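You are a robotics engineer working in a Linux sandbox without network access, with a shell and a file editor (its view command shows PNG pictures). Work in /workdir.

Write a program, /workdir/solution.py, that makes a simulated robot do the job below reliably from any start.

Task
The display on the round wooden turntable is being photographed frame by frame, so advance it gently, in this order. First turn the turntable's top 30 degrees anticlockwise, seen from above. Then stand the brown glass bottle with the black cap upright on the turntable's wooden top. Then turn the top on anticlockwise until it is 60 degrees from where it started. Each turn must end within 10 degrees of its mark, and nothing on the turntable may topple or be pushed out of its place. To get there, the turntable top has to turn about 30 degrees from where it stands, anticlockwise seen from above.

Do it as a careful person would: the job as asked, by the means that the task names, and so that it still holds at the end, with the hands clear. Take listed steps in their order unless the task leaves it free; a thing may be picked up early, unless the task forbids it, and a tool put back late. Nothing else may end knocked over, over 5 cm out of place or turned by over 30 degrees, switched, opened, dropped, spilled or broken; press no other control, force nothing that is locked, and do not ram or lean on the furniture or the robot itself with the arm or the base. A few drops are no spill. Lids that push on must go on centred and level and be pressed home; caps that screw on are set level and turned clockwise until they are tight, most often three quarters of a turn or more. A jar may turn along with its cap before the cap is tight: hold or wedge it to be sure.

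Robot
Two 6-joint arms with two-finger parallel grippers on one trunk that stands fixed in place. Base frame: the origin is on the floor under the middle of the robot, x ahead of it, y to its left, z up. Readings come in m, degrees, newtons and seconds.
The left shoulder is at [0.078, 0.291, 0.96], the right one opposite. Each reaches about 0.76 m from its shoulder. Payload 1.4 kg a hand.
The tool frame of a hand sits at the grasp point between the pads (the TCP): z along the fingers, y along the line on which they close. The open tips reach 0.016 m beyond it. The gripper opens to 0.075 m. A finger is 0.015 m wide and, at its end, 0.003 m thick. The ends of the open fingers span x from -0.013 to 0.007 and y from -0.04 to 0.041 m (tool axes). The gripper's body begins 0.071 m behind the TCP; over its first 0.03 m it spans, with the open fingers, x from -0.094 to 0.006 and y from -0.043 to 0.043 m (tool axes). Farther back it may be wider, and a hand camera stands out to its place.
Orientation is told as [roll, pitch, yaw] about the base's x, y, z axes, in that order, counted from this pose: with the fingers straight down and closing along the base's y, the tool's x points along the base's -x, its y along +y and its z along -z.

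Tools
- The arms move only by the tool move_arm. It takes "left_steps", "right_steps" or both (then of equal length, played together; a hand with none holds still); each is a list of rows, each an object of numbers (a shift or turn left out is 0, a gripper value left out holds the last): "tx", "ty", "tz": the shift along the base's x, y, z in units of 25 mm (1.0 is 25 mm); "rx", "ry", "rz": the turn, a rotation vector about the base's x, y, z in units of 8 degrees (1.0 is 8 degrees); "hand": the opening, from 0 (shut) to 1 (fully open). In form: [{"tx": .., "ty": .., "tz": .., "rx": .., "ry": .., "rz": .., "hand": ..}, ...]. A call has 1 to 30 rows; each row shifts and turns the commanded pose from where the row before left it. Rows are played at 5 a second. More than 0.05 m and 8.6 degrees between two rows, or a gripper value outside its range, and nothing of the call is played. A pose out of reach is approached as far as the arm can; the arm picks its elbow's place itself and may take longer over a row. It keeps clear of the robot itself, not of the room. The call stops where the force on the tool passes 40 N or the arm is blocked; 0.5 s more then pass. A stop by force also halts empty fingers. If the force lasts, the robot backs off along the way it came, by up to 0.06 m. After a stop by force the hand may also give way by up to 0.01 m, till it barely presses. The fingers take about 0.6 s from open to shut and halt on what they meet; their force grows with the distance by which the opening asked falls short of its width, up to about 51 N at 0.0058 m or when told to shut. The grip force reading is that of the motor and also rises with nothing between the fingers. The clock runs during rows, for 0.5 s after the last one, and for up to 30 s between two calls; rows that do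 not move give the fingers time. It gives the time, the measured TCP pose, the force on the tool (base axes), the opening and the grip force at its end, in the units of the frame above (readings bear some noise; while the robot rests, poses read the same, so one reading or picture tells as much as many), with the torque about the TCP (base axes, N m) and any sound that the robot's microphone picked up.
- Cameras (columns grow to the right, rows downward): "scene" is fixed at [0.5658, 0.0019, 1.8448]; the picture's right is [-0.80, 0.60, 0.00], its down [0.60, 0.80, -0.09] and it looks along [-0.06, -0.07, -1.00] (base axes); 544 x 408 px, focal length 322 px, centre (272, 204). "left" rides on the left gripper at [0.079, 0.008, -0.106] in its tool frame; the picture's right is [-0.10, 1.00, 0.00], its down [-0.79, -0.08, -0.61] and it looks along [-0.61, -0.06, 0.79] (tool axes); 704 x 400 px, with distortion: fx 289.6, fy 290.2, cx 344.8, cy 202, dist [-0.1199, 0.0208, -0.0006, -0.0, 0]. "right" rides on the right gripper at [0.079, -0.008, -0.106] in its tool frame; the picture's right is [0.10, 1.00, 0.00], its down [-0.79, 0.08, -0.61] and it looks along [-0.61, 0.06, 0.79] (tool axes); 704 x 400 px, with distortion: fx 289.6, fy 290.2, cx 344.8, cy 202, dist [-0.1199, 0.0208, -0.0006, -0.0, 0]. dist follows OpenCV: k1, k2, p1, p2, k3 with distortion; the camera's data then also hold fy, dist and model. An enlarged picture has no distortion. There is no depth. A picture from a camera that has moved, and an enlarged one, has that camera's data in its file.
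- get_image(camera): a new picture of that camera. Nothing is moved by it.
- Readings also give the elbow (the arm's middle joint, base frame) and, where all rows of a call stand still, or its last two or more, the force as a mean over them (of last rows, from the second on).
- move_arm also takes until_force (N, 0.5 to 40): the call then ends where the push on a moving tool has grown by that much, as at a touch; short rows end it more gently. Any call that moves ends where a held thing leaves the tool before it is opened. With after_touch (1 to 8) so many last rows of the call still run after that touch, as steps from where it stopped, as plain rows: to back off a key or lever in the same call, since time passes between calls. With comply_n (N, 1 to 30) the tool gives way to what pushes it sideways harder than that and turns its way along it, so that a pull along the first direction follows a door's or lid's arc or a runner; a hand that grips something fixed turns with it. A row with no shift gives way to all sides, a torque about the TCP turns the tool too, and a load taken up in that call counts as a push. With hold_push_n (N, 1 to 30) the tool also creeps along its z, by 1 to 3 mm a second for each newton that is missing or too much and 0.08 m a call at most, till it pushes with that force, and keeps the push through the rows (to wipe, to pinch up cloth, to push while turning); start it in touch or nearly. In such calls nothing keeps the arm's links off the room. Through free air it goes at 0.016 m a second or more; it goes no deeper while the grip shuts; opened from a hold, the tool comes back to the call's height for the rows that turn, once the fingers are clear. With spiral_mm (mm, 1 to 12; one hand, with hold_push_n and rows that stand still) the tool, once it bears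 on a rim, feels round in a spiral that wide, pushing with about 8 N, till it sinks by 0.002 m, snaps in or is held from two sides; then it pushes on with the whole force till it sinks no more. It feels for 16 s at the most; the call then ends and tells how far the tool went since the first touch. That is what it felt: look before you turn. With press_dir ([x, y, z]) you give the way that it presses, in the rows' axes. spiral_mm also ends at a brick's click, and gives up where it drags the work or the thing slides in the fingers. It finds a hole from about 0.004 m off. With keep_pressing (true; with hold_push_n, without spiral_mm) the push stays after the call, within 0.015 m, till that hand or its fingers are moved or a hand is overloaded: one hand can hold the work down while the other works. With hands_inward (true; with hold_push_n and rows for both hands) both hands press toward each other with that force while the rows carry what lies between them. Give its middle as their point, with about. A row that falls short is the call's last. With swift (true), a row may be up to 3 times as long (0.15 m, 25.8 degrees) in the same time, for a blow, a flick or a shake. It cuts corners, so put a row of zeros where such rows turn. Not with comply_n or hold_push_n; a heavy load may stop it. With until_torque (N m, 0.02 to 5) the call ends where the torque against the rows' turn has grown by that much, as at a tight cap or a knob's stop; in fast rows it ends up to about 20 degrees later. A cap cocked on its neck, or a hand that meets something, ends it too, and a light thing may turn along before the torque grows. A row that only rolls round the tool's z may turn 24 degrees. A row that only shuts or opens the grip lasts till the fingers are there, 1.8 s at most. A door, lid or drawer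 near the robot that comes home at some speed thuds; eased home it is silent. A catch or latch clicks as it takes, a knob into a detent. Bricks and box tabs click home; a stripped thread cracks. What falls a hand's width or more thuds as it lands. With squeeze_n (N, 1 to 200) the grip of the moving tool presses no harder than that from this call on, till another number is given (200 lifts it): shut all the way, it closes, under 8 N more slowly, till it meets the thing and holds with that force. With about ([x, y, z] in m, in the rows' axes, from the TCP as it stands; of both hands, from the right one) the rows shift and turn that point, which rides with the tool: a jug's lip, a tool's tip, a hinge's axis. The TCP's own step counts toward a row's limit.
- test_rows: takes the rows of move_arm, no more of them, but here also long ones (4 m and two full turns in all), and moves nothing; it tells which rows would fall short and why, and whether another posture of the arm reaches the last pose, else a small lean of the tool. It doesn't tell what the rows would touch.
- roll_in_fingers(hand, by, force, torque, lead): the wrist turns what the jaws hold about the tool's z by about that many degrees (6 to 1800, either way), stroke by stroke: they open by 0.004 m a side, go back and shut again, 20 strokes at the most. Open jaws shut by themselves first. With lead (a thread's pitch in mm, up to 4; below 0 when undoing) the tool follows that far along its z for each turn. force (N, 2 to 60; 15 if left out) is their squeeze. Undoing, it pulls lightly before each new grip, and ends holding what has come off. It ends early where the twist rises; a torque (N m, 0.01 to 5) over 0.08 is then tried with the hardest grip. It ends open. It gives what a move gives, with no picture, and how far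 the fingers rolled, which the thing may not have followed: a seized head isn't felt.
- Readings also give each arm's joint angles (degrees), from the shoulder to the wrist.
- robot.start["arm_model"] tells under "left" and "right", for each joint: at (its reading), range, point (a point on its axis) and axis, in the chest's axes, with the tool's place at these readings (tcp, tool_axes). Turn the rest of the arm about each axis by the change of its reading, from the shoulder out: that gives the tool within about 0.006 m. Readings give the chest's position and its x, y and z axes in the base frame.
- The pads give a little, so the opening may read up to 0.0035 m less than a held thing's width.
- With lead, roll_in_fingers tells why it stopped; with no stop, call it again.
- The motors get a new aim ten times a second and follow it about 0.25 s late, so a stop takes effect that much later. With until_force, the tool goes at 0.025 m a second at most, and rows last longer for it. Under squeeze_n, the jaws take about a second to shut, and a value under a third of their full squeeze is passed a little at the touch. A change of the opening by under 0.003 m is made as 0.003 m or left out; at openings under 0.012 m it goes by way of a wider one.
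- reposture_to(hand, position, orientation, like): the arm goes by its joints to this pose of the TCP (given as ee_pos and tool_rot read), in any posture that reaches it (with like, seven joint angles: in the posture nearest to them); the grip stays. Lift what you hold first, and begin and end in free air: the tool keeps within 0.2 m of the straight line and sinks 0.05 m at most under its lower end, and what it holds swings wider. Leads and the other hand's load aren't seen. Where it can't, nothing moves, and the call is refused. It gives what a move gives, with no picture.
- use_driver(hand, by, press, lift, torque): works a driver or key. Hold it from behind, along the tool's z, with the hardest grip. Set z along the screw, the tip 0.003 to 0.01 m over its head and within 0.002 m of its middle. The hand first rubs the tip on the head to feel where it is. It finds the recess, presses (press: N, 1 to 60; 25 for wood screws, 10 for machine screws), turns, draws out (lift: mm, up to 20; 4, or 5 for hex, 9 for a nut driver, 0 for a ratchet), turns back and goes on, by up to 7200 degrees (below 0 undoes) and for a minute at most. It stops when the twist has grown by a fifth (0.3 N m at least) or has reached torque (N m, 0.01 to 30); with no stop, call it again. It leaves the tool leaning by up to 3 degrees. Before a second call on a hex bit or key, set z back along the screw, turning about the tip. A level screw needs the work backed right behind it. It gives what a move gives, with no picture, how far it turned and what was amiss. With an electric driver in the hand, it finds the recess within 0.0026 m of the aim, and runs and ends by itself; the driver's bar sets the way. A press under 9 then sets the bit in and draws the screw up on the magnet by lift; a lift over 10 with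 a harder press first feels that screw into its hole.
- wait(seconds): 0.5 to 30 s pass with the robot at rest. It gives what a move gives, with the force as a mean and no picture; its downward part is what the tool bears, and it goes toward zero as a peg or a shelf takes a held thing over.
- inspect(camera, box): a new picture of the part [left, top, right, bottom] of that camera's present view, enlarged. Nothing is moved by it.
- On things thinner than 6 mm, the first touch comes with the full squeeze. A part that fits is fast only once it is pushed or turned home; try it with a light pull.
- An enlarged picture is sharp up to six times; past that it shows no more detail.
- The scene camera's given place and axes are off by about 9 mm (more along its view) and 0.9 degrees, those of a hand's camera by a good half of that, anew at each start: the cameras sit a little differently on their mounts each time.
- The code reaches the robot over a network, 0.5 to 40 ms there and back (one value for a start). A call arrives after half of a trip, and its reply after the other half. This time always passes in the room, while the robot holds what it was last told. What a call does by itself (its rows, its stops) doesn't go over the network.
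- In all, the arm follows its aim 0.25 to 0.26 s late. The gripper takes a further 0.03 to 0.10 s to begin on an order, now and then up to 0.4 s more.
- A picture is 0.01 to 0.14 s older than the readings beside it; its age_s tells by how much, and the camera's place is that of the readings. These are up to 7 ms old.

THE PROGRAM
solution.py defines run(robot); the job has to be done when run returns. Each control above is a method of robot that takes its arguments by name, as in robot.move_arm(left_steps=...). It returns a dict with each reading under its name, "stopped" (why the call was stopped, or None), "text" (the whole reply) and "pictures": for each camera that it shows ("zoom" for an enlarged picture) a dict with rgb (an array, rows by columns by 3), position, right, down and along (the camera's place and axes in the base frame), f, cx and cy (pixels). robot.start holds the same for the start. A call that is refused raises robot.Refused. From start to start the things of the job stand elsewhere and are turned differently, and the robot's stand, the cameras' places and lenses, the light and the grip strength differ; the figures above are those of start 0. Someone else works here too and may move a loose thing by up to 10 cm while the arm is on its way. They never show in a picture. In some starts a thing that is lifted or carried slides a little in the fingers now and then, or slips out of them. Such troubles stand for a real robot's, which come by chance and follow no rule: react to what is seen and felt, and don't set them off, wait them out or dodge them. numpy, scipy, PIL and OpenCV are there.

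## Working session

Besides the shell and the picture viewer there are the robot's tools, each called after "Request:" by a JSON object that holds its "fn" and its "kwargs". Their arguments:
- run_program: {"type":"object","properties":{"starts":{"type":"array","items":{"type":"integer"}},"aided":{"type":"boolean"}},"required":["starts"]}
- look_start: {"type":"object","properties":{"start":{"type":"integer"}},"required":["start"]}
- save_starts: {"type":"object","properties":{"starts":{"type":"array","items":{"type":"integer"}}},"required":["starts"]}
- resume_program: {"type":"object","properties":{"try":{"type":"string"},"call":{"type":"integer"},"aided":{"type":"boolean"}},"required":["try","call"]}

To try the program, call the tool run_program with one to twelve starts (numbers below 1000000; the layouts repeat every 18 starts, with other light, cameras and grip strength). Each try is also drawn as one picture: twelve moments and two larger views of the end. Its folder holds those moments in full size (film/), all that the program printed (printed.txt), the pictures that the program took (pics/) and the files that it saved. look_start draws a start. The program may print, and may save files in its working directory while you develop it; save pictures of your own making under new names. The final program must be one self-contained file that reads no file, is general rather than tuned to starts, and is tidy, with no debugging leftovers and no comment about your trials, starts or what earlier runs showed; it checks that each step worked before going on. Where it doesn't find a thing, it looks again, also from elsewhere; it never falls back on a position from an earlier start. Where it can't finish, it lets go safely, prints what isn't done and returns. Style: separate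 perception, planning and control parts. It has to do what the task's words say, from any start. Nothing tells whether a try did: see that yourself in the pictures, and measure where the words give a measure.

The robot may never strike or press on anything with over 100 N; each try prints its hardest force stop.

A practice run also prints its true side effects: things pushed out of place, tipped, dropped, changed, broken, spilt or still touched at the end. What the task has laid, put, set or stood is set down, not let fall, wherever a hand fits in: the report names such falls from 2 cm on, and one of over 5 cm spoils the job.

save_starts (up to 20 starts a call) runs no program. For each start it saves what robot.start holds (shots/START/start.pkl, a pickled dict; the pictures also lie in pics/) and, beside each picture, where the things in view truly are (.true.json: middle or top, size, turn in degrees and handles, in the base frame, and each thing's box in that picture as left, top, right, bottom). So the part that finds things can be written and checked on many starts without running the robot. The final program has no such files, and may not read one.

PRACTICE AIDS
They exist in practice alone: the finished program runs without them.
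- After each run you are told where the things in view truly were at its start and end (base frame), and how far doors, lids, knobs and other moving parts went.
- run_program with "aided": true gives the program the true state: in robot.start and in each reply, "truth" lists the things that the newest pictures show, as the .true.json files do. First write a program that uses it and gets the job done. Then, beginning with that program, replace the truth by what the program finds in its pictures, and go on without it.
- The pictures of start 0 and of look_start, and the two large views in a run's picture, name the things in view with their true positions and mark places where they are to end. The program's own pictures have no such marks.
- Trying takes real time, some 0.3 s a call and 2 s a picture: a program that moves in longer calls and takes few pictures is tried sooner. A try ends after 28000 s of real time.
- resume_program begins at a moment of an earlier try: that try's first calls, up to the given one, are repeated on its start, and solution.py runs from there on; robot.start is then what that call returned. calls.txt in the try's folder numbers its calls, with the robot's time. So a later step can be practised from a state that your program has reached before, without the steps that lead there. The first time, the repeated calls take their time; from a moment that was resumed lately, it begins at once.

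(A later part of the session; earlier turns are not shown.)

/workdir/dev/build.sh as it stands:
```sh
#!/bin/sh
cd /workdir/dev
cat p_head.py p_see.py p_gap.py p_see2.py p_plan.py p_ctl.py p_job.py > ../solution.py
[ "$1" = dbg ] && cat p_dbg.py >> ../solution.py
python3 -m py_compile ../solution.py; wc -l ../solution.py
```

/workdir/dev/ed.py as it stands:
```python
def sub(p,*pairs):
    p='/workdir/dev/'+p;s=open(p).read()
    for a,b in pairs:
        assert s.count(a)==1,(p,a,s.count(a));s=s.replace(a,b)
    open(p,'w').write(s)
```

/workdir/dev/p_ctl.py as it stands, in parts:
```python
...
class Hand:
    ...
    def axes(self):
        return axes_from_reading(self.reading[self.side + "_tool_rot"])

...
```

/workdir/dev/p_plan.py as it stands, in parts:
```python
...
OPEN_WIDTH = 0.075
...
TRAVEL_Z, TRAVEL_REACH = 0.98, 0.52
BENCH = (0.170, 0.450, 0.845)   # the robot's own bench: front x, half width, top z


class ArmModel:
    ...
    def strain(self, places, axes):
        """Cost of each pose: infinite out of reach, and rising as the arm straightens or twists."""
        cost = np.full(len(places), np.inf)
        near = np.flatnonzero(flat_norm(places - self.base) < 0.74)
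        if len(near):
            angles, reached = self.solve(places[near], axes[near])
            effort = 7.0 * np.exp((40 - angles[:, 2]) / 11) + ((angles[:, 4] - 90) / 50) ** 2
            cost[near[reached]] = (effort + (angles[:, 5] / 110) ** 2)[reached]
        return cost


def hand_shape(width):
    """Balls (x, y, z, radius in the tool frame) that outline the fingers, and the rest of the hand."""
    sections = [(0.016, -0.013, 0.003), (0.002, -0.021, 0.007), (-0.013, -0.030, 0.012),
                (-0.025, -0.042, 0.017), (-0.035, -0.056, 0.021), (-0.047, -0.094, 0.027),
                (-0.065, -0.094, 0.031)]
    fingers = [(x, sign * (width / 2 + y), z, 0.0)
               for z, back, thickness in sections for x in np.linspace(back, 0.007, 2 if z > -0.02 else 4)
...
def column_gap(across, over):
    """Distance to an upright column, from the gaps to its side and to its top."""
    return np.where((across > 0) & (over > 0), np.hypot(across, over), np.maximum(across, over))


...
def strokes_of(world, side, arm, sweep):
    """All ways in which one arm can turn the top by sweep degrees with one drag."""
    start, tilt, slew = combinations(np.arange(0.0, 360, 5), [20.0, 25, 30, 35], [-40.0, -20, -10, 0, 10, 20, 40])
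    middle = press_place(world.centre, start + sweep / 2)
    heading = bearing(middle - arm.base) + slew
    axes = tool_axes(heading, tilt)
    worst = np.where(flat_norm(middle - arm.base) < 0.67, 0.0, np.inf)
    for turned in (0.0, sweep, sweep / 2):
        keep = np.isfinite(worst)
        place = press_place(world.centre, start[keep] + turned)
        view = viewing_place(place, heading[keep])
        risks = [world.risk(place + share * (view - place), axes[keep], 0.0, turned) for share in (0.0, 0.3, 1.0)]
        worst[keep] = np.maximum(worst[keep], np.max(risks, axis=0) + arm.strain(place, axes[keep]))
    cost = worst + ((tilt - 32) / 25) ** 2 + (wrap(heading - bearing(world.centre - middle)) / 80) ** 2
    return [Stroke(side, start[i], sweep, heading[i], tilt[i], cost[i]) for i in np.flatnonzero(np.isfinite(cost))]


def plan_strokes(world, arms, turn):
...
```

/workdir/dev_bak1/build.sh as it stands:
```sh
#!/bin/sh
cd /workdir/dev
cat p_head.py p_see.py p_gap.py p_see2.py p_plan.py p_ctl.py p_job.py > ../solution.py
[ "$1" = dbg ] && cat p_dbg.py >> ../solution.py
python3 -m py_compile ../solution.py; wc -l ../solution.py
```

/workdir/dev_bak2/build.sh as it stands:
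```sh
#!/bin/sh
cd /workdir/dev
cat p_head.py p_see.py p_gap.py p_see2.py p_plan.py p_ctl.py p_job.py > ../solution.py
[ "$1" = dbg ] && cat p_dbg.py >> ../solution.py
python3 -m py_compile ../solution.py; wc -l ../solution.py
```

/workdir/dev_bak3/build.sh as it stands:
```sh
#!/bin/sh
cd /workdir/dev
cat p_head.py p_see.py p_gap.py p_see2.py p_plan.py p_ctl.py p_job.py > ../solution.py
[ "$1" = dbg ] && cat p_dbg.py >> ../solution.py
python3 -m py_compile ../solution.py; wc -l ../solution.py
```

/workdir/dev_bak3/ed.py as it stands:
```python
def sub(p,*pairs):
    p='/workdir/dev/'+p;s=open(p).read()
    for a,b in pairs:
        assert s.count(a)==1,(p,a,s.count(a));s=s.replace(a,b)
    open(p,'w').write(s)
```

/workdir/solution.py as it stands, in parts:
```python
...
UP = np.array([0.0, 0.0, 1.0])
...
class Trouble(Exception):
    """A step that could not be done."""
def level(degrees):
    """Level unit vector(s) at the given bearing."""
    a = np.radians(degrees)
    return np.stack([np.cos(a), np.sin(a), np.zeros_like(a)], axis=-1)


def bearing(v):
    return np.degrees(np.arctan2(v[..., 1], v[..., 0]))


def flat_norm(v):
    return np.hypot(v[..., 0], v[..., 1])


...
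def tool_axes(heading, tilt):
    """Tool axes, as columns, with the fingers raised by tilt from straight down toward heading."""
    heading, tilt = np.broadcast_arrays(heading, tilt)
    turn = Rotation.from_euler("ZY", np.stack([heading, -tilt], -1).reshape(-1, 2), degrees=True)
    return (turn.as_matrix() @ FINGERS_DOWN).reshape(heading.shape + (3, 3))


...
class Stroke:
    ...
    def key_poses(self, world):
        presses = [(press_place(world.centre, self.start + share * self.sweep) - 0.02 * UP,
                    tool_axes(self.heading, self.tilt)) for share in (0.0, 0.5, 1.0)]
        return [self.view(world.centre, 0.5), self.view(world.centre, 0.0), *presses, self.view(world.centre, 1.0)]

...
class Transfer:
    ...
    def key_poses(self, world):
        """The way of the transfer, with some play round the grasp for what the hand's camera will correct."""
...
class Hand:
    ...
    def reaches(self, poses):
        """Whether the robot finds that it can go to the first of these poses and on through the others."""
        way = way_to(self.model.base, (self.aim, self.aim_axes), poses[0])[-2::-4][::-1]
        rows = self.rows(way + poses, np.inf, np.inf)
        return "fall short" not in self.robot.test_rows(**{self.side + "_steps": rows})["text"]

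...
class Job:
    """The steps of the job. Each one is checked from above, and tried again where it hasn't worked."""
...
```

```bash
cd /workdir; cat dev/p_see.py dev/p_gap.py dev/p_see2.py
```

```text
# ======================================================================================
# Perception
# ======================================================================================

YELLOW, RED, LIGHT = range(3)
DISC_SEEN, BOTTLE_SEEN, GRAIN_SEEN = 0.35, 0.22, 0.35    # least scores that count as a find


class View:
    """A picture with its camera. Its features are yellowness, redness and log brightness."""

    def __init__(self, picture):
        self.position = np.array(picture["position"], float)
        self.axes = np.array([picture["right"], picture["down"], picture["along"]], float).T
        self.focal = np.array([picture["f"], picture.get("fy", picture["f"])])
        self.middle = np.array([picture["cx"], picture["cy"]]) - 0.5
        self.distortion = np.array(picture.get("dist", np.zeros(5)), float)
        self.rgb = cv2.GaussianBlur(picture["rgb"].astype(np.float32), (0, 0), 0.8)
        self.size = np.array(self.rgb.shape[1::-1])
        red, green, blue = self.rgb.transpose(2, 0, 1)
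        grey = self.rgb.mean(2)
        self.features = np.dstack([((red + green) / 2 - blue) / (grey + 20), (red - green) / (red + green + 30),
                                   np.log(grey + 10)])

    def ideal(self, points):
        local = (points - self.position) @ self.axes
        return local[..., :2] / np.maximum(local[..., 2:], 1e-3)

    def pixels(self, points):
        xy = self.ideal(points)
        k1, k2, p1, p2, k3 = self.distortion
        x, y = xy[..., 0], xy[..., 1]
        r2 = np.minimum(x * x + y * y, 3.0)
        radial = 1 + r2 * (k1 + r2 * (k2 + r2 * k3))
        bent = np.stack([x * radial + p2 * (r2 + 2 * x * x), y * radial + p1 * (r2 + 2 * y * y)], axis=-1)
        return np.clip(self.middle + self.focal * bent, -9999, 9999)

    def shows(self, pixels, margin=0):
        return ((pixels >= margin) & (pixels <= self.size - 1 - margin)).all(-1)

    def sample(self, pixels):
        """Features at a two-dimensional array of pixels; NaN outside the picture."""
        return cv2.remap(self.features, pixels.astype(np.float32), None, cv2.INTER_LINEAR, borderValue=(np.nan,) * 3)

    def at(self, points):
        return self.sample(self.pixels(points))

    def pixel_size(self, point):
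        return np.linalg.norm(point - self.position) / self.focal[0]


def wood_edge(inside, outside):
    """For views in which yellowness is counted from that of the wood."""
    step = inside - outside
    shaded = np.clip(step[..., LIGHT] / 0.5, 0, 1) * (step[..., YELLOW] > 0)
    rim = np.clip(np.tanh(step[..., YELLOW] / 0.06) + 0.4 * shaded, -0.3, 1.2) * (outside[..., LIGHT] > 3.0)
    return rim - 0.3 * np.clip(1 + outside[..., YELLOW] / 0.04, 0, 1) * (outside[..., LIGHT] > 4.6)


def glass_edge(inside, outside):
    tint_in, tint_out = (np.minimum(side[..., YELLOW] + side[..., RED], 0.55) for side in (inside, outside))
    return np.clip((tint_in - tint_out) / 0.3, -0.3, 1) * (inside[..., RED] > 0.04)


def cap_edge(inside, outside):
    lighter = np.maximum(outside[..., LIGHT], 4.0) - np.maximum(inside[..., LIGHT], 4.0)
    redder = outside[..., RED] - inside[..., RED]
    return np.clip(np.maximum(lighter / 0.6, redder / 0.17), -0.3, 1) * (inside[..., RED] < 0.13)


# A shape lists its convex parts, the foremost last: (radius, height) pairs, edge samples, the edge's look.
DISC = [([(0.190, -0.018), (0.193, -0.015), (0.193, -0.003), (0.190, 0.0)], 130, wood_edge),
        ([(0.110, 0.0), (0.110, 0.06)], 0, None)]
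BOTTLE = [([(0.0215, 0.0), (0.0235, 0.003), (0.0235, 0.058)], 70, glass_edge),
          ([(0.0235, 0.058), (0.0235, 0.064), (0.021, 0.070), (0.012, 0.082)], 60, glass_edge),
          ([(0.014, 0.087), (0.014, 0.104)], 45, cap_edge)]


@dataclass
class Sighting:
    """A round body as fitted to a picture."""

    foot: np.ndarray
    axes: np.ndarray = field(default_factory=lambda: np.eye(3))
    score: float = 0.0

    def point(self, height):
        return self.foot + height * self.axes[:, 2]

    def wrapping(self, radius, height):
        """Points of a cylinder round the body."""
        ring = radius * level(np.arange(0.0, 360, 20))
        return self.foot + np.vstack([ring, ring + height * UP]) @ self.axes.T

    def seen_from(self, place, axes):
        return Sighting((self.foot - place) @ axes, axes.T @ self.axes, self.score)

    def carried_by(self, place, axes):
        return Sighting(place + axes @ self.foot, axes @ self.axes, self.score)


def best_of(sightings):
    return max(sightings, key=lambda body: body.score)


def outline(view, shape, body):
    """For each part, points of its visible outline (in the body's frame) and their normals in the picture."""
    parts, hulls = [], []
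    ring = level(np.arange(0.0, 360, 4))
    for profile, count, edge in shape[::-1]:
        points = np.vstack([radius * ring + height * UP for radius, height in profile])
        flat = view.ideal(body.foot + points @ body.axes.T).astype(np.float32)
        loop = cv2.convexHull(flat, returnPoints=False).ravel()
        loop = np.r_[loop, loop[0]]
        pixels = view.pixels(body.foot + points[loop] @ body.axes.T)
        shown = view.shows(pixels, -20)
        walked = np.r_[0, np.cumsum(np.linalg.norm(np.diff(pixels, axis=0), axis=1) * (shown[1:] & shown[:-1]) + 1e-6)]
        stops = np.linspace(0, walked[-1], count + 2)[1:-1]
        points = np.stack([np.interp(stops, walked, points[loop, i]) for i in range(3)], axis=1)
        tangents = np.diff(pixels, axis=0)[np.searchsorted(walked, stops) - 1]
        normals = tangents[:, ::-1] * [1, -1] / (np.linalg.norm(tangents, axis=1, keepdims=True) + 1e-9)
        clear = np.array([all(cv2.pointPolygonTest(hull, p.tolist(), False) < 0 for hull in hulls)
                          for p in view.ideal(body.foot + points @ body.axes.T)])
        if clear.any():
            parts.append((points[clear], normals[clear], edge))
        hulls.append(flat[loop])
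    return parts


def fit_outline(view, shape, guess, shift, turn=(0.0, 0.0, 0.0), pivot=None, searches=1):
    """Fit a shape to a picture by shrinking random searches around a guess.

    shift (m) and turn (degrees, about the pivot) tell how far the guess may be off in the base axes.
    """
    spread = np.r_[shift, np.radians(turn)]
    pivot = guess.foot if pivot is None else pivot
    random = np.random.default_rng(0)
    girth = shape[0][0][1][0] / view.pixel_size(guess.foot)
    widest = np.clip(max(shift) / view.pixel_size(guess.foot), 2.0, np.clip(0.45 * girth, 2.0, 20.0))

    def bodies(offsets):
        turns = Rotation.from_rotvec(offsets[:, 3:] * spread[3:]).as_matrix()
        return pivot + offsets[:, :3] * spread[:3] + turns @ (guess.foot - pivot), turns @ guess.axes

    def scores(offsets, around, reach):
        feet, axes = bodies(offsets)
        edges = []
        for points, normals, edge in outline(view, shape, around):
            pixels = view.pixels(feet[:, None] + points @ axes.transpose(0, 2, 1))
            edges.append(edge(view.sample(pixels - reach * normals), view.sample(pixels + reach * normals)))
        return np.nan_to_num(np.hstack(edges)).mean(1)

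    def search():
        mean, scatter, body = np.zeros(6), np.eye(6), guess
        for number, reach in enumerate(np.geomspace(widest, 1.5, 18)):
            offsets = random.multivariate_normal(mean, scatter, 500 if number else 2500)
            merit = scores(offsets, body, reach) - 0.008 * (offsets ** 2).sum(1)
            steps = offsets[np.argsort(merit)[-50:]] - mean
            scatter = 0.75 * steps.T @ steps / len(steps) + 0.25 * scatter + 1e-9 * np.eye(6)
            mean = mean + steps.mean(0)
            body = Sighting(*(part[0] for part in bodies(mean[None])))
        return replace(body, score=float(scores(mean[None], body, 2.5)[0]))

    return best_of(search() for _ in range(searches))


class GapMap:
    """Signed distance to the marked cells of a square map that is centred on the turntable."""

    def __init__(self, marked, cell):
        self.cell, self.middle = cell, (len(marked) - 1) / 2
        if marked.any():
            self.gaps = cell * (ndimage.distance_transform_edt(~marked) - ndimage.distance_transform_edt(marked))
        else:
            self.gaps = np.ones(marked.shape)

    def at(self, points):
        index = np.stack([points[..., 1], points[..., 0]]) / self.cell + self.middle
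        return ndimage.map_coordinates(self.gaps, index, order=1, mode="nearest")


def square_grid(half, cell):
    """Level grid of points around the origin; columns run along x and rows along y."""
    line = cell * np.arange(-round(half / cell), round(half / cell) + 1)
    x, y = np.meshgrid(line, line)
    return np.stack([x, y, np.zeros_like(x)], axis=-1)


def ring_mean(image, cell, inner, outer):
    """Mean of a map over a ring round each cell; cells with NaN are left out."""
    radius = flat_norm(square_grid(outer, cell))
    ring = ((radius >= inner) & (radius <= outer)).astype(np.float32)
    total, count = (cv2.filter2D(part.astype(np.float32), -1, ring, borderType=cv2.BORDER_CONSTANT)
                    for part in (np.nan_to_num(image), np.isfinite(image)))
    return np.where(count > 0.3 * ring.sum(), total / np.maximum(count, 1), np.nan)


def peaks(scores, cell, spacing, count):
    """Indices of the highest local maxima of a map."""
    scores = np.nan_to_num(scores, nan=-9.0)
    found = np.argwhere((scores == ndimage.maximum_filter(scores, int(spacing / cell))) & (scores > 0))
    return sorted(map(tuple, found), key=lambda index: -scores[index])[:count]


def disc_candidates(view):
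    """Places that look like an even, pale wooden ring round a dark stand, each with its score."""
    cell = 0.008
    grid = square_grid(0.8, cell) + AHEAD
    seen = view.at(grid)
    yellow, light = seen[..., YELLOW], np.minimum(seen[..., LIGHT], 5.2)

    def unevenness(image):
        return np.sqrt(np.abs(ring_mean(image ** 2, cell, 0.145, 0.18) - ring_mean(image, cell, 0.145, 0.18) ** 2))

    contrast = ring_mean(light, cell, 0.135, 0.18) - ring_mean(light, cell, 0.0, 0.07)
    pale = np.clip(yellow, -0.1, 0.25)
    wooden = ring_mean(pale, cell, 0.15, 0.185) - ring_mean(pale, cell, 0.2, 0.22)
    scores = np.minimum(contrast, 0.8) - unevenness(light) - 4 * unevenness(yellow) + 5 * wooden
    best = peaks(scores * (contrast > 0.3) - 0.3, cell, 0.15, 3)
    return [Sighting(grid[index], score=scores[index]) for index in best]


def bottle_candidates(view, centre):
    """Feet of what looks like brown glass on or near the turntable, best first."""
    cell, shoulder = 0.004, 0.07
    grid = square_grid(0.6, cell)
    feet = centre + grid - (TOP_Z - TABLE_Z) * (flat_norm(grid) > DISC_RADIUS)[..., None] * UP
    seen = view.at(feet + shoulder * UP)
    brown = np.clip(seen[..., RED], -0.03, 0.25) - 0.1 * np.clip(seen[..., LIGHT], 3.9, 5.0)
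    scores = ring_mean(brown, cell, 0.0, 0.024) - ring_mean(brown, cell, 0.036, 0.05) - 0.02
    return [feet[index] for index in peaks(scores * (flat_norm(grid) > 0.115), cell, 0.06, 4)]


def disk(radius):
    return (flat_norm(square_grid(radius, 1.0)) <= radius).astype(np.uint8)


def wood_view(view, centre, hidden=()):
    """A copy of the view in which nothing is yellower than the top's wood, and sets of points are blanked."""
    covered = np.zeros(view.size[::-1], np.uint8)
    for points in hidden:
        cv2.fillConvexPoly(covered, cv2.convexHull(view.pixels(points).round().astype(np.int32)), 1)
    view = copy(view)
    view.features = np.where(cv2.dilate(covered, disk(6))[..., None], np.nan, view.features)
    ring = view.at(centre + np.array([0.12, 0.14, 0.16])[:, None, None] * level(np.arange(0.0, 360, 2)))
    ring = ring[np.isfinite(ring[..., LIGHT])]
    if len(ring):
        pale = ring[ring[:, LIGHT] >= np.percentile(ring[:, LIGHT], 35)]
        off = view.features - np.median(pale[pale[:, YELLOW] >= np.median(pale[:, YELLOW])], axis=0)
        unlike = np.maximum(off[..., YELLOW] - 0.15, 0) + np.maximum(np.abs(off[..., RED]) - 0.035, 0)
        view.features[..., YELLOW] = np.maximum(np.minimum(off[..., YELLOW], 0.04) - 3 * unlike, -0.15)
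    return view


def covered_wood(view, centre):
    """Where the camera sees something else than the top's wood: dark things and colourless ones."""
    cell = 0.002
    grid = square_grid(0.23, cell)
    seen, out = view.at(centre + grid), flat_norm(grid)
    wood = np.nanpercentile(seen[(out > 0.15) & (out < 0.18)], 30, axis=0)
    cloth = np.nanmedian(seen[(out > 0.205) & (out < 0.23)], axis=0)
    other = (seen[..., LIGHT] < wood[LIGHT] - 0.6) | (seen[..., YELLOW] < 0.45 * wood[YELLOW] + 0.55 * cloth[YELLOW])
    other = np.where(np.isnan(seen[..., LIGHT]), out < 0.135, other) & (out < DISC_RADIUS - 0.008)
    return GapMap(ndimage.binary_opening(ndimage.binary_closing(other, disk(2)), disk(3)), cell)


def display_map(view, centre):
    """Where things stand on the top: the places over which the wood is covered at every height."""
    cell = 0.002
    grid = square_grid(0.3, cell)
    covered, camera = covered_wood(view, centre), view.position - centre
    behind = [camera + (grid + height * UP - camera) * camera[2] / (camera[2] - height) for height in (0.006, 0.06)]
    return GapMap((np.max([covered.at(points) for points in behind], axis=0) < 0.002) | (flat_norm(grid) < 0.08), cell)


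def clutter_map(view, centre):
    """Where the coloured mats of the work places lie round the turntable."""
    cell = 0.01
    grid = square_grid(0.7, cell)
    seen, out = view.at(centre + grid - (TOP_Z - TABLE_Z) * UP), flat_norm(grid)
    cloth = np.nanmedian(seen[(out > 0.21) & (out < 0.24)], axis=0)
    coloured = (seen[..., YELLOW] > cloth[YELLOW] + 0.1) & (seen[..., LIGHT] > cloth[LIGHT] - 0.9) & (out > 0.215)
    mats = cv2.morphologyEx(coloured.astype(np.uint8), cv2.MORPH_CLOSE, disk(2))
    marked = np.zeros_like(mats)
    for contour in cv2.findContours(mats, cv2.RETR_EXTERNAL, cv2.CHAIN_APPROX_SIMPLE)[0]:
        if cv2.contourArea(contour) * cell ** 2 > 0.006:
            cv2.fillPoly(marked, [contour], 1)
    return GapMap(ndimage.binary_closing(marked, disk(9)) | (marked > 0), cell)


def wood_grain(view, centre):
    """The top's pattern, unrolled: rows are radii and columns half degrees. Zero where it is covered."""
    ring = np.arange(0.115, 0.183, 0.002)[:, None, None] * level(np.arange(0.0, 360, 0.5))
    seen = view.at(centre + ring)
    weight = np.isfinite(seen[..., LIGHT]) * (covered_wood(view, centre).at(ring) > 0.01) * 1.0
    tone = weight * np.nan_to_num(2 * seen[..., YELLOW] - seen[..., LIGHT])

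    def smooth(columns):
        total, count = (ndimage.gaussian_filter1d(part, columns, axis=1, mode="wrap") for part in (tone, weight))
        return total / np.maximum(count, 1e-6)

    return weight * np.tanh((smooth(1.5) - smooth(12.0)) / 0.04)


def turn_between(before, after):
    """Degrees by which the grain has turned anticlockwise, and how well the patterns then agree."""
    def overlap(a, b):
        return np.fft.irfft(np.fft.rfft(a).conj() * np.fft.rfft(b)).sum(0)

    energy = overlap(before ** 2, after != 0) * overlap(before != 0, after ** 2)
    agreement = overlap(before, after) / np.sqrt(np.maximum(energy, 0.05 * energy.max()) + 1e-9)
    turns = wrap(np.arange(0.0, 360, 0.5))
    best = np.argmax(agreement * (np.abs(turns - 30) < 85))
    return turns[best], agreement[best]


class Overhead:
    """The fixed camera. It tells places from the middle of the top, which cancels its mounting error."""

    def __init__(self, robot):
        self.robot = robot
        self.whole = self.disc = self.first_grain = None
        self.correction = np.zeros(3)    # from where this camera sees the top to where the hands find it

    def close_up(self, point, half):
        size = self.whole.size
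        span = min(half / self.whole.pixel_size(point), size[1] / 2) * size / size[1]
        middle = np.clip(self.whole.pixels(point), span, size - span)
        box = np.r_[middle - span, middle + span].round().astype(int).tolist()
        return View(self.robot.inspect(camera="scene", box=box)["pictures"]["zoom"])

    def fit_disc(self, guess):
        view = self.close_up(guess.foot, 0.24)
        return fit_outline(wood_view(view, guess.foot), DISC, guess, (0.015, 0.015, 0.015), searches=2), view

    def find_disc(self):
        """The top and a close-up of it, or None."""
        if self.disc is not None:
            disc, view = self.fit_disc(self.disc)
            if disc.score > DISC_SEEN:
                return disc, view
        fits = [(guess.score, *self.fit_disc(guess)) for guess in disc_candidates(self.whole)]
        likeness, disc, view = max(fits, key=lambda fit: fit[0] + fit[1].score, default=(0.0, None, None))
        return (disc, view) if disc and likeness + disc.score > 1.15 else None

    def bottle_at(self, foot):
        """The foot of the bottle that a close-up shows standing at about this place, or None."""
        guess = Sighting(self.disc.foot + foot)
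        bottle = fit_outline(self.close_up(guess.point(0.05), 0.1), BOTTLE, guess, (0.006, 0.006, 0.0))
        return bottle.foot - self.disc.foot if bottle.score > 0.36 else None

    def find_bottle(self, views):
        rough = [fit_outline(view, BOTTLE, Sighting(foot), (0.012, 0.012, 0.0))
                 for view in views for foot in bottle_candidates(view, self.disc.foot)]
        rough.sort(key=lambda body: -body.score)
        feet = (self.bottle_at(body.foot - self.disc.foot) for body in rough[:3])
        return next((foot for foot in feet if foot is not None), None)

    def find_fallen(self):
        """The bottle where it lies on the table, or None."""
        for foot in bottle_candidates(self.whole, self.disc.foot)[:3]:
            middle = foot + BOTTLE_RADIUS * UP
            view = self.close_up(middle, 0.12)
            guesses = [Sighting(middle - 0.04 * axes[:, 2], axes) for axes in tool_axes(np.arange(0.0, 360, 45), 90.0)]
            bottle = best_of(fit_outline(view, BOTTLE, guess, (0.015, 0.015, 0.0), (0.0, 0.0, 22.0), middle)
                             for guess in guesses)
            if bottle.score > 0.33 and flat_norm(bottle.point(0.05) - self.disc.foot) > DISC_RADIUS:
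                return replace(bottle, foot=bottle.foot - self.disc.foot)
        return None

    def survey(self):
        """The world as it stands now, or None where the top or its turn can't be made out."""
        self.whole = View(self.robot.get_image(camera="scene")["pictures"]["scene"])
        found = self.find_disc()
        if found is None:
            return None
        self.disc, view = found
        foot = self.disc.foot
        grain = wood_grain(view, foot)
        if self.first_grain is None:
            self.first_grain = grain
        turned, agreement = turn_between(self.first_grain, grain)
        if agreement < GRAIN_SEEN:
            return None
        bottle = self.find_bottle([view, self.whole])
        return World(np.r_[foot[:2], TOP_Z] + self.correction, turned, display_map(view, foot),
                     clutter_map(self.whole, foot), bottle, self.find_fallen() if bottle is None else None)


def disc_from_hand(view, tcp, hidden, centre, least=DISC_SEEN):
    """The top's middle, and the turn about the TCP that levels what this hand's camera sees; or None.

    The camera tells the distance well and the bearing no better than the fixed camera, so these are averaged.
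    """
    view = wood_view(view, centre, hidden)
    disc = best_of(fit_outline(view, DISC, Sighting(guess), (0.012, 0.012, 0.008), (4.0, 4.0, 0.0), tcp)
                   for guess in [centre, *(centre + 0.022 * level(np.arange(0.0, 360, 72)))])
    if disc.score < least:
        return None
    levelling = Rotation.align_vectors([UP], [disc.axes[:, 2]])[0].as_matrix()
    seen = levelling @ (disc.foot - tcp)
    return tcp + spin(seen, 0.5 * wrap(bearing(centre - tcp) - bearing(seen))), levelling


def bottle_from_hand(view, guess, doubt, lean=3.0, least=BOTTLE_SEEN):
    """The bottle near the guess, which may be off by doubt (m) and lean (degrees); or None."""
    shift = (doubt, doubt, min(doubt, 0.012))
    bottle = fit_outline(view, BOTTLE, guess, shift, (lean, lean, lean), guess.point(0.05), searches=3)
    return bottle if bottle.score > least else None


def disc_from_afar(view, tcp, hidden):
    """The top, wherever it stands in a hand's view; or None."""
    found = (disc_from_hand(view, tcp, hidden, guess.foot, least=0.7) for guess in disc_candidates(view))
    return next((Sighting(centre) for centre, _ in filter(None, found)), None)


def bottle_from_afar(view, tcp, hidden, centre):
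    """The foot of the bottle, told from the top's middle, wherever it stands in a hand's view; or None."""
    centre, levelling = disc_from_hand(view, tcp, hidden, centre) or (centre, np.eye(3))
    view = copy(view)
    view.position, view.axes = tcp + levelling @ (view.position - tcp), levelling @ view.axes
    found = [bottle_from_hand(view, Sighting(foot), 0.025, least=0.45) for foot in bottle_candidates(view, centre)]
    return best_of(filter(None, found)).foot - centre if any(found) else None
```

```bash
cd /workdir; cp -r dev dev_bak4; dev/build.sh dbg; cat >> solution.py <<'E'

_att = Job.attempt
def _a(self, step, plans):
    if step.__name__ == 'g' and isinstance(plans[0], Transfer):
        plans = sorted(plans, key=lambda p: p.cost)
        print(len(plans), self.arms['right'].base, self.arms['right'].points)
        for p in plans[:16]:
            hand = self.hands[p.side]; kp = p.key_poses(self.world); o = []
            for play in (0, 0.01, 0.02, 0.03, 0.04):
                poses = [kp[0]] + [(a + play * level(bearing(hand.model.base - a)), b) for a, b in kp[5:10]]
                o.append(int(hand.reaches(poses)))
            cam = min(flat_norm(a + b @ [0.079, 0, -0.106] - hand.model.base) for a, b in kp[5:10])
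            wr = min(flat_norm(a + b @ [-0.044, 0, -0.16] - hand.model.base) for a, b in kp[5:10])
            print(p.side, p.tilt, round(p.grasp_heading), round(p.place_heading), round(bearing(p.spot)), round(p.cost, 1), int(hand.reaches(kp)), o, 'cam %.0f wr %.0f' % (1000 * cam, 1000 * wr))
        h = self.hands['right']
        for tilt in (0, 20):
          for z in (0.81, 0.90, 0.98):
            row = []
            for slew in (0, 30, 60, 90):
                ok = [r for r in np.arange(0.10, 0.33, 0.01) if h.reaches([(h.model.base + 0.3 * level(-30) + z * UP, tool_axes(-30 + slew, tilt)), (h.model.base + r * level(-30) + z * UP, tool_axes(-30 + slew, tilt))])]
                row.append(round(min(ok, default=0), 2))
            print(tilt, z, row)
        raise Trouble('probe')
    return _att(self, step, plans)
Job.attempt = _a
E
python3 -m py_compile solution.py
```

```text
1352 ../solution.py
```

Request:
{"fn": "run_program", "kwargs": {"starts": [19], "aided": true}}

```text
start 19: the program ran to its end; ended at 49 s after 671 calls; force stops 0; side effects: none; picture: runs/039_start19/film.png
truly, at the start (base frame, m): turntable top middle [0.455, -0.481, 0.767], turned to 155.0 degrees (shut 0.0, open 360.0); lemon fragrance bottle middle [0.231, -0.344, 0.79], turned -110.0 degrees; wooden turntable top [0.455, -0.481, 0.776], turned -70.0 degrees; dropper cap middle [0.371, -0.513, 0.855], turned -84.0 degrees; dropper cap middle [0.392, -0.405, 0.855], turned -112.0 degrees; dye bottle middle [0.371, -0.513, 0.82], turned -84.0 degrees; dye bottle middle [0.392, -0.405, 0.82], turned -112.0 degrees; wax leaf middle [0.413, -0.466, 0.815], turned 100.0 degrees; wax succulent middle [0.421, -0.485, 0.817], turned -28.0 degrees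; wax succulent middle [0.434, -0.444, 0.819], turned -161.0 degrees; wax succulent middle [0.43, -0.465, 0.817], turned -95.0 degrees; fragrance bottle cap middle [0.231, -0.344, 0.836], turned -110.0 degrees; wax leaf middle [0.43, -0.508, 0.814], turned 173.0 degrees; wax succulent middle [0.444, -0.483, 0.818], turned 39.0 degrees; wax succulent middle [0.456, -0.43, 0.819], turned 132.0 degrees; wax succulent middle [0.461, -0.456, 0.821], turned -70.0 degrees
truly, at the end (base frame, m): turntable top middle [0.455, -0.481, 0.767], turned to 183.1 degrees (shut 0.0, open 360.0); lemon fragrance bottle middle [0.231, -0.344, 0.79], turned -110.0 degrees; wooden turntable top [0.455, -0.481, 0.776], turned -42.0 degrees; spray trigger middle [0.253, -0.669, 0.936], turned to -0.0 degrees (shut 0.0, open 22.0); spray head middle [0.221, -0.686, 0.864], turned 118.0 degrees; fragrance bottle cap middle [0.231, -0.344, 0.836], turned -110.0 degrees; dropper cap middle [0.363, -0.444, 0.855], turned -84.0 degrees; dye bottle middle [0.363, -0.444, 0.82], turned -84.0 degrees; dropper cap middle [0.396, -0.548, 0.855], turned -56.0 degrees; plastic beaker middle [0.129, -0.615, 0.772], turned -40.0 degrees; spray bottle middle [0.216, -0.689, 0.809], turned 118.0 degrees; number four scale tare button middle [0.012, -0.468, 0.761], slid to -0.0 (shut 0.0, open 0.001); wax leaf middle [0.41, -0.488, 0.815], turned 128.0 degrees; number four scale middle [0.037, -0.539, 0.75], turned -135.0 degrees; dye bottle middle [0.396, -0.548, 0.82], turned -56.0 degrees; wax succulent middle [0.419, -0.459, 0.819], turned -133.0 degrees
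truly, parts that move: turntable top turns from 0 (shut) to 360 (open) degrees: 155 at the start, 153.7 to 183.3 on the way, 183.1 at the end; spray trigger turns from 0 (shut) to 22 (open) degrees: -0 at the start, -0 to -0 on the way, -0 at the end; number four scale tare button slides from 0 (shut) to 1 (open) mm: -0 at the start, -0 to -0 on the way, -0 at the end
  c6 surv 0.0 155.0 [-222,139,-36] [-224,137,23]0 e104 f4
   right 100.0 30.0 -44.5 35.0 2.1
  c9 rece [-5,7]
  c14 bear True [4,1,1]
  c23 surv 28.0 183.1 [-222,139,-36] [-224,137,23]0 e104 f13
25 [ 0.0599 -0.3001  0.    ] [[ 0.0599 -0.3001  0.9192]
 [ 0.0777 -0.3093  0.9601]
 [ 0.1363 -0.3398  1.2157]
 [ 0.3598 -0.4559  1.2024]
 [ 0.3955 -0.4745  1.1288]
 [ 0.3608 -0.4564  1.0931]]
right 0.0 -11 -115 -168 14.4 0 [0, 0, 0, 0, 0] cam 86 wr 209
right 0.0 -26 -115 -168 14.6 1 [0, 0, 0, 0, 0] cam 91 wr 207
right 0.0 4 -115 -168 14.8 1 [1, 0, 0, 0, 0] cam 87 wr 208
right 10.0 -11 -83 -174 15.3 0 [0, 0, 0, 0, 0] cam 70 wr 181
right 10.0 -26 -83 -174 15.3 0 [0, 0, 0, 0, 0] cam 76 wr 181
right 0.0 19 -115 -168 15.5 1 [1, 1, 0, 0, 0] cam 92 wr 205
right 10.0 4 -83 -174 15.6 0 [0, 0, 0, 0, 0] cam 72 wr 181
right 10.0 19 -83 -174 16.0 0 [1, 1, 0, 0, 0] cam 82 wr 180
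right 0.0 -41 -115 -168 16.3 1 [1, 1, 0, 0, 0] cam 105 wr 204
right 20.0 4 18 -162 16.8 0 [0, 0, 0, 0, 0] cam 68 wr 155
right 20.0 -11 18 -162 16.9 0 [0, 0, 0, 0, 0] cam 58 wr 155
right 20.0 19 18 -162 16.9 0 [1, 0, 0, 0, 0] cam 91 wr 157
right 20.0 -26 18 -162 17.0 0 [0, 0, 0, 0, 0] cam 68 wr 155
right 20.0 34 18 -162 17.1 0 [1, 0, 0, 0, 0] cam 119 wr 159
right 0.0 34 -115 -168 17.3 1 [1, 1, 1, 0, 0] cam 102 wr 199
right 20.0 -41 18 -162 17.5 0 [0, 0, 0, 0, 0] cam 59 wr 155
0 0.81 [np.float64(0.16), np.float64(0.13), np.float64(0.14), np.float64(0.15)]
0 0.9 [np.float64(0.16), np.float64(0.1), np.float64(0.1), np.float64(0.11)]
0 0.98 [np.float64(0.1), np.float64(0.1), np.float64(0.1), np.float64(0.1)]
20 0.81 [np.float64(0.19), np.float64(0.18), np.float64(0.16), np.float64(0.16)]
20 0.9 [np.float64(0.2), np.float64(0.11), np.float64(0.12), np.float64(0.11)]
20 0.98 [np.float64(0.1), np.float64(0.1), np.float64(0.1), np.float64(0.13)]
Not done: standing the bottle on the top; turning the top to 60 degrees (probe).
```

```bash
cd /workdir; python3 dev/t21.py > /tmp/before.txt; cd dev; python3 - <<'E'
from ed import sub
sub('p_plan.py',
("""BENCH = (0.170, 0.450, 0.845)   # the robot's own bench: front x, half width, top z
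""", """BENCH = (0.170, 0.450, 0.845)   # the robot's own bench: front x, half width, top z
PEDESTAL = (0.057, 1.0)         # the column on which an arm turns: radius, top z
"""),
("""            cost[near[reached]] = (effort + (angles[:, 5] / 110) ** 2)[reached]
        return cost
""", """            cost[near[reached]] = (effort + (angles[:, 5] / 110) ** 2)[reached]
        return cost

    def crowding(self, poses):
        \"\"\"Cost that rises as the hand, on its way through these poses, nears the arm's own pedestal.\"\"\"
        balls = hand_shape(OPEN_WIDTH)[1]
        points = np.array([place + balls[:, :3] @ axes.T for place, axes in poses])
        gaps = column_gap(flat_norm(points - self.base) - PEDESTAL[0], points[..., 2] - PEDESTAL[1]) - balls[:, 3]
        return 12.0 * np.exp(-gaps.min() / 0.012)
"""),
("""                              for i in np.flatnonzero(np.isfinite(cost))]
    return transfers
""", """                              for i in np.flatnonzero(np.isfinite(cost))]
    return [replace(plan, cost=plan.cost + arms[plan.side].crowding(plan.key_poses(world))) for plan in transfers]
"""))
E
cd ..; python3 dev/t21.py > /tmp/after.txt; cat /tmp/before.txt; diff <(sed 's/ [0-9]*s$//' /tmp/before.txt) <(sed 's/ [0-9]*s$//' /tmp/after.txt)
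```

```text
0 | r205+30 t35 c1.0 e75 g35 | Tr t45 h27>10 @177 c7.9 e88 room45 g[47 26] | r220+30 t35 c2.6 e57 g27 2s
1 | r215+30 t35 c1.5 e102 g36 | Tr t10 h16>32 @132 c13.3 e122 room45 g[26  8] | r190+30 t35 c1.2 e121 g35 3s
2 | r205+30 t35 c1.0 e75 g35 | Tr t45 h35>10 @177 c7.1 e88 room45 g[47 26] | r220+30 t35 c2.6 e57 g27 2s
3 | r205+30 t35 c1.1 e70 g35 | Tr t45 h39>15 @177 c7.8 e79 room45 g[47 24] | l120+30 t35 c2.3 e60 g28 2s
4 | r195+30 t35 c2.2 e60 g23 | Tr t45 h42>42 @222 c11.5 e61 room31 g[47 26] | r180+30 t35 c1.5 e67 g29 2s
5 | l145+30 t35 c4.6 e46 g26 | Tr t45 h29>30 @231 c13.6 e55 room42 g[47 19] | r180+30 t35 c2.6 e54 g30 1s
6 | r205+30 t35 c1.1 e70 g35 | Tr t45 h34>15 @177 c9.6 e79 room45 g[47 24] | l120+30 t35 c2.3 e60 g28 2s
7 | r215+30 t35 c0.9 e86 g35 | Tr t45 h15>-3 @180 c5.4 e100 room43 g[47 28] | r225+30 t35 c1.4 e75 g35 3s
8 | r195+30 t35 c2.2 e60 g23 | Tr t45 h37>42 @222 c11.0 e61 room31 g[47 26] | r180+30 t35 c1.5 e66 g29 1s
9 | r195+30 t35 c2.2 e60 g23 | Tr t45 h47>43 @219 c12.9 e63 room27 g[47 29] | r180+30 t35 c1.5 e66 g29 2s
10 | r205+30 t35 c0.9 e77 g35 | Tr t38 h35>6 @177 c7.6 e85 room45 g[63 28] | r220+30 t35 c2.3 e58 g23 2s
11 | r205+30 t35 c0.8 e94 g35 | Tr t45 h41>-3 @180 c6.4 e99 room43 g[47 28] | r225+30 t35 c1.4 e75 g35 3s
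12 | r205+30 t35 c1.0 e75 g35 | Tr t45 h33>10 @177 c8.8 e88 room45 g[47 26] | r220+30 t35 c2.5 e57 g27 3s
13 | r195+30 t35 c3.0 e53 g22 | Tr t45 h44>33 @216 c12.6 e64 room25 g[47 26] | r180+30 t35 c2.6 e54 g30 2s
14 | r205+30 t35 c0.8 e94 g35 | Tr t38 h43>12 @180 c7.2 e96 room43 g[60 23] | r225+30 t35 c1.4 e75 g35 4s
15 | r205+30 t35 c1.0 e75 g35 | Tr t45 h27>10 @177 c8.2 e88 room45 g[47 26] | r220+30 t35 c2.5 e57 g27 3s
16 | r195+30 t35 c2.2 e60 g23 | Tr t45 h41>42 @222 c12.1 e61 room31 g[47 26] | r180+30 t35 c1.5 e66 g29 2s
17 | r205+30 t35 c0.8 e95 g35 | Tr t38 h33>8 @177 c6.2 e101 room45 g[63 27] | r225+30 t35 c1.2 e76 g34 3s
2c2
< 1 | r215+30 t35 c1.5 e102 g36 | Tr t10 h16>32 @132 c13.3 e122 room45 g[26  8] | r190+30 t35 c1.2 e121 g35
---
> 1 | r215+30 t35 c1.5 e102 g36 | Tr t10 h31>32 @132 c14.2 e122 room45 g[25  8] | r190+30 t35 c1.2 e121 g35
```

```bash
cd /workdir; dev/build.sh dbg
```

```text
1360 ../solution.py
```

Request:
{"fn": "run_program", "kwargs": {"starts": [145,163,181]}}

```text
start 145: the program ran to its end; ended at 156 s after 103 calls; force stops 0; side effects: none; picture: runs/040_start145/film.png
truly, at the start (base frame, m): turntable top middle [0.455, -0.481, 0.767], turned to 155.0 degrees (shut 0.0, open 360.0); lemon fragrance bottle middle [0.231, -0.344, 0.79], turned -110.0 degrees; fragrance bottle cap middle [0.231, -0.344, 0.836], turned -110.0 degrees; dropper cap middle [0.392, -0.405, 0.855], turned -112.0 degrees; dye bottle middle [0.392, -0.405, 0.82], turned -112.0 degrees; dropper cap middle [0.49, -0.371, 0.855], turned -175.0 degrees; wax succulent middle [0.434, -0.444, 0.819], turned -161.0 degrees; dropper cap middle [0.371, -0.513, 0.855], turned -84.0 degrees; wax leaf middle [0.413, -0.466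, 0.815], turned 100.0 degrees; wax succulent middle [0.456, -0.43, 0.819], turned 132.0 degrees; wax succulent middle [0.43, -0.465, 0.817], turned -95.0 degrees; dye bottle middle [0.49, -0.371, 0.82], turned -175.0 degrees; wax succulent middle [0.421, -0.485, 0.817], turned -28.0 degrees; dye bottle middle [0.371, -0.513, 0.82], turned -84.0 degrees; wax succulent middle [0.461, -0.456, 0.821], turned -70.0 degrees; wax succulent middle [0.482, -0.434, 0.819], turned 64.0 degrees
truly, at the end (base frame, m): turntable top middle [0.455, -0.481, 0.767], turned to 213.3 degrees (shut 0.0, open 360.0); lemon fragrance bottle middle [0.327, -0.574, 0.826], turned 122.0 degrees; spray trigger middle [0.253, -0.669, 0.936], turned to -0.0 degrees (shut 0.0, open 22.0); fragrance bottle cap middle [0.327, -0.574, 0.872], turned 122.0 degrees; spray head middle [0.221, -0.686, 0.864], turned 118.0 degrees; dropper cap middle [0.357, -0.495, 0.855], turned -54.0 degrees; dropper cap middle [0.38, -0.393, 0.855], turned -117.0 degrees; dye bottle middle [0.357, -0.495, 0.82], turned -54.0 degrees; plastic beaker middle [0.129, -0.615, 0.772], turned -40.0 degrees; dye bottle middle [0.38, -0.393, 0.82], turned -117.0 degrees; number four scale tare button middle [0.012, -0.468, 0.761], slid to -0.0 (shut 0.0, open 0.001); spray bottle middle [0.216, -0.689, 0.809], turned 118.0 degrees; number four scale middle [0.037, -0.539, 0.75], turned -135.0 degrees; wax succulent middle [0.412, -0.48, 0.819], turned -103.0 degrees; wax succulent middle [0.412, -0.453, 0.819], turned -170.0 degrees; wax leaf middle [0.42, -0.509, 0.815], turned 158.0 degrees
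truly, parts that move: turntable top turns from 0 (shut) to 360 (open) degrees: 155 at the start, 146.2 to 213.3 on the way, 213.3 at the end; spray trigger turns from 0 (shut) to 22 (open) degrees: -0 at the start, -0 to -0 on the way, -0 at the end; number four scale tare button slides from 0 (shut) to 1 (open) mm: -0 at the start, -0 to -0 on the way, -0 at the end
  c6 surv 0.0 None [-225,133,-36] None e104 f3
   right 105.0 30.0 -43.6 35.0 2.0
  c9 rece [1,-1]
  c15 bear True [8,1,7]
  c24 surv 26.0 None [-225,133,-36] None e105 f17
   right 30.0 -86.0 -40.6 132 14.1
  c31 right hand out of reach, approached as far as the arm can: row 4 (row 4: the arm would meet the robot's body; short by 0.011 m and 0.0 degrees)
This step is begun anew: the right arm was stopped: out of reach
  c37 surv 26.0 None [-225,133,-36] None e105 f5
   right 0.0 34.0 -126.1 -174 18.3
  c79 bear True [-2,-1,-5]
  c86 surv 26.0 None [-156,-12,0] None e104 f8
   right 75.0 34.0 -39.8 35.0 2.0
  c89 rece [1,-4]
  c94 bear True [7,2,4]
  c103 surv 58.5 None [-126,-94,0] None e106 f14
Done: the top stands at 58.5 degrees with the bottle on it.

start 163: the program ran to its end; ended at 132 s after 79 calls; force stops 0; side effects: none; picture: runs/040_start163/film.png
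truly, at the start (base frame, m): turntable top middle [0.455, -0.481, 0.767], turned to 155.0 degrees (shut 0.0, open 360.0); lemon fragrance bottle middle [0.231, -0.344, 0.79], turned -110.0 degrees; fragrance bottle cap middle [0.231, -0.344, 0.836], turned -110.0 degrees; dropper cap middle [0.392, -0.405, 0.855], turned -112.0 degrees; dye bottle middle [0.392, -0.405, 0.82], turned -112.0 degrees; dropper cap middle [0.371, -0.513, 0.855], turned -84.0 degrees; wax leaf middle [0.413, -0.466, 0.815], turned 100.0 degrees; dye bottle middle [0.371, -0.513, 0.82], turned -84.0 degrees; wax succulent middle [0.434, -0.444, 0.819], turned -161.0 degrees; wax succulent middle [0.421, -0.485, 0.817], turned -28.0 degrees; wax succulent middle [0.456, -0.43, 0.819], turned 132.0 degrees; dropper cap middle [0.49, -0.371, 0.855], turned -175.0 degrees; wax succulent middle [0.444, -0.483, 0.818], turned 39.0 degrees; wax succulent middle [0.461, -0.456, 0.821], turned -70.0 degrees; wax leaf middle [0.43, -0.508, 0.814], turned 173.0 degrees; wax succulent middle [0.482, -0.434, 0.819], turned 64.0 degrees
truly, at the end (base frame, m): turntable top middle [0.455, -0.481, 0.767], turned to 213.4 degrees (shut 0.0, open 360.0); lemon fragrance bottle middle [0.306, -0.432, 0.826], turned -39.0 degrees; fragrance bottle cap middle [0.306, -0.432, 0.872], turned -39.0 degrees; spray trigger middle [0.253, -0.669, 0.936], turned to -0.0 degrees (shut 0.0, open 22.0); spray head middle [0.221, -0.686, 0.864], turned 118.0 degrees; dropper cap middle [0.357, -0.495, 0.855], turned -54.0 degrees; dropper cap middle [0.38, -0.393, 0.855], turned -117.0 degrees; dye bottle middle [0.357, -0.495, 0.82], turned -54.0 degrees; plastic beaker middle [0.129, -0.615, 0.772], turned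 -40.0 degrees; dye bottle middle [0.38, -0.393, 0.82], turned -117.0 degrees; wax succulent middle [0.412, -0.48, 0.819], turned -103.0 degrees; wax succulent middle [0.412, -0.453, 0.819], turned -170.0 degrees; spray bottle middle [0.216, -0.689, 0.809], turned 118.0 degrees; number four scale tare button middle [0.012, -0.468, 0.761], slid to -0.0 (shut 0.0, open 0.001); number four scale middle [0.037, -0.539, 0.75], turned -135.0 degrees; wax leaf middle [0.42, -0.509, 0.815], turned 158.0 degrees
truly, parts that move: turntable top turns from 0 (shut) to 360 (open) degrees: 155 at the start, 150.1 to 213.4 on the way, 213.4 at the end; spray trigger turns from 0 (shut) to 22 (open) degrees: -0 at the start, -0 to -0 on the way, -0 at the end; number four scale tare button slides from 0 (shut) to 1 (open) mm: -0 at the start, -0 to -0 on the way, -0 at the end
  c6 surv 0.0 None [-220,143,-36] None e104 f2
   right 100.0 30.0 -42.4 35.0 1.8
  c9 rece [3,-4]
  c15 bear True [8,2,4]
  c24 surv 27.5 None [-220,142,-36] None e105 f15
   right 30.0 -84.2 -41.3 132 14.7
  c55 bear True [-1,1,-5]
  c62 surv 27.0 None [-98,121,0] None e104 f7
   right 70.0 33.0 -40.3 35.0 1.7
  c65 rece [1,-2]
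  c70 bear True [5,1,-1]
  c79 surv 58.5 None [-147,53,0] None e101 f12
Done: the top stands at 58.5 degrees with the bottle on it.

start 181: the program ran to its end; ended at 126 s after 84 calls; force stops 0; side effects: none; picture: runs/040_start181/film.png
truly, at the start (base frame, m): turntable top middle [0.455, -0.481, 0.767], turned to 155.0 degrees (shut 0.0, open 360.0); lemon fragrance bottle middle [0.231, -0.344, 0.79], turned -110.0 degrees; fragrance bottle cap middle [0.231, -0.344, 0.836], turned -110.0 degrees; dropper cap middle [0.392, -0.405, 0.855], turned -112.0 degrees; dye bottle middle [0.392, -0.405, 0.82], turned -112.0 degrees; dropper cap middle [0.371, -0.513, 0.855], turned -84.0 degrees; wax leaf middle [0.413, -0.466, 0.815], turned 100.0 degrees; wax succulent middle [0.434, -0.444, 0.819], turned -161.0 degrees; dropper cap middle [0.49, -0.371, 0.855], turned -175.0 degrees; wax succulent middle [0.43, -0.465, 0.817], turned -95.0 degrees; wax succulent middle [0.456, -0.43, 0.819], turned 132.0 degrees; dye bottle middle [0.371, -0.513, 0.82], turned -84.0 degrees; wax succulent middle [0.421, -0.485, 0.817], turned -28.0 degrees; wax succulent middle [0.461, -0.456, 0.821], turned -70.0 degrees; dye bottle middle [0.49, -0.371, 0.82], turned -175.0 degrees; wax succulent middle [0.444, -0.483, 0.818], turned 39.0 degrees
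truly, at the end (base frame, m): turntable top middle [0.455, -0.481, 0.767], turned to 220.6 degrees (shut 0.0, open 360.0); lemon fragrance bottle middle [0.287, -0.47, 0.826], turned -70.0 degrees; wooden turntable top [0.455, -0.481, 0.776], turned -4.0 degrees; fragrance bottle cap middle [0.287, -0.47, 0.872], turned -70.0 degrees; spray trigger middle [0.253, -0.669, 0.936], turned to -0.0 degrees (shut 0.0, open 22.0); spray head middle [0.221, -0.686, 0.864], turned 118.0 degrees; dropper cap middle [0.359, -0.507, 0.855], turned -46.0 degrees; dropper cap middle [0.369, -0.403, 0.855], turned -109.0 degrees; dye bottle middle [0.359, -0.507, 0.82], turned -46.0 degrees; plastic beaker middle [0.129, -0.615, 0.772], turned -40.0 degrees; dye bottle middle [0.369, -0.403, 0.82], turned -109.0 degrees; wax succulent middle [0.409, -0.459, 0.819], turned -163.0 degrees; wax succulent middle [0.412, -0.485, 0.819], turned -95.0 degrees; spray bottle middle [0.216, -0.689, 0.809], turned 118.0 degrees; number four scale middle [0.037, -0.539, 0.75], turned -135.0 degrees; wax succulent middle [0.423, -0.437, 0.819], turned 129.0 degrees
truly, parts that move: turntable top turns from 0 (shut) to 360 (open) degrees: 155 at the start, 153.4 to 220.6 on the way, 220.6 at the end; spray trigger turns from 0 (shut) to 22 (open) degrees: -0 at the start, -0 to -0 on the way, -0 at the end; number four scale tare button slides from 0 (shut) to 1 (open) mm: -0 at the start, -0 to -0 on the way, -0 at the end
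  c5 surv 0.0 None [-221,138,-36] None e105 f5
   right 100.0 30.0 -45.5 35.0 1.4
  c8 rece [2,-3]
  c13 bear True [6,1,1]
  c21 surv 28.0 None [-221,138,-36] None e104 f13
   right 10.0 28.7 31.5 129 15.9
This step is begun anew: the hand's camera doesn't find the top
  c61 bear True [-1,1,-53]
  c68 surv 28.0 None [-124,111,0] None e104 f6
   right 190.0 32.0 -8.0 35.0 1.2
  c71 rece [2,0]
  c75 bear True [4,-7,2]
  c84 surv 65.5 None [-166,13,0] None e105 f9
Done: the top stands at 65.5 degrees with the bottle on it.
```

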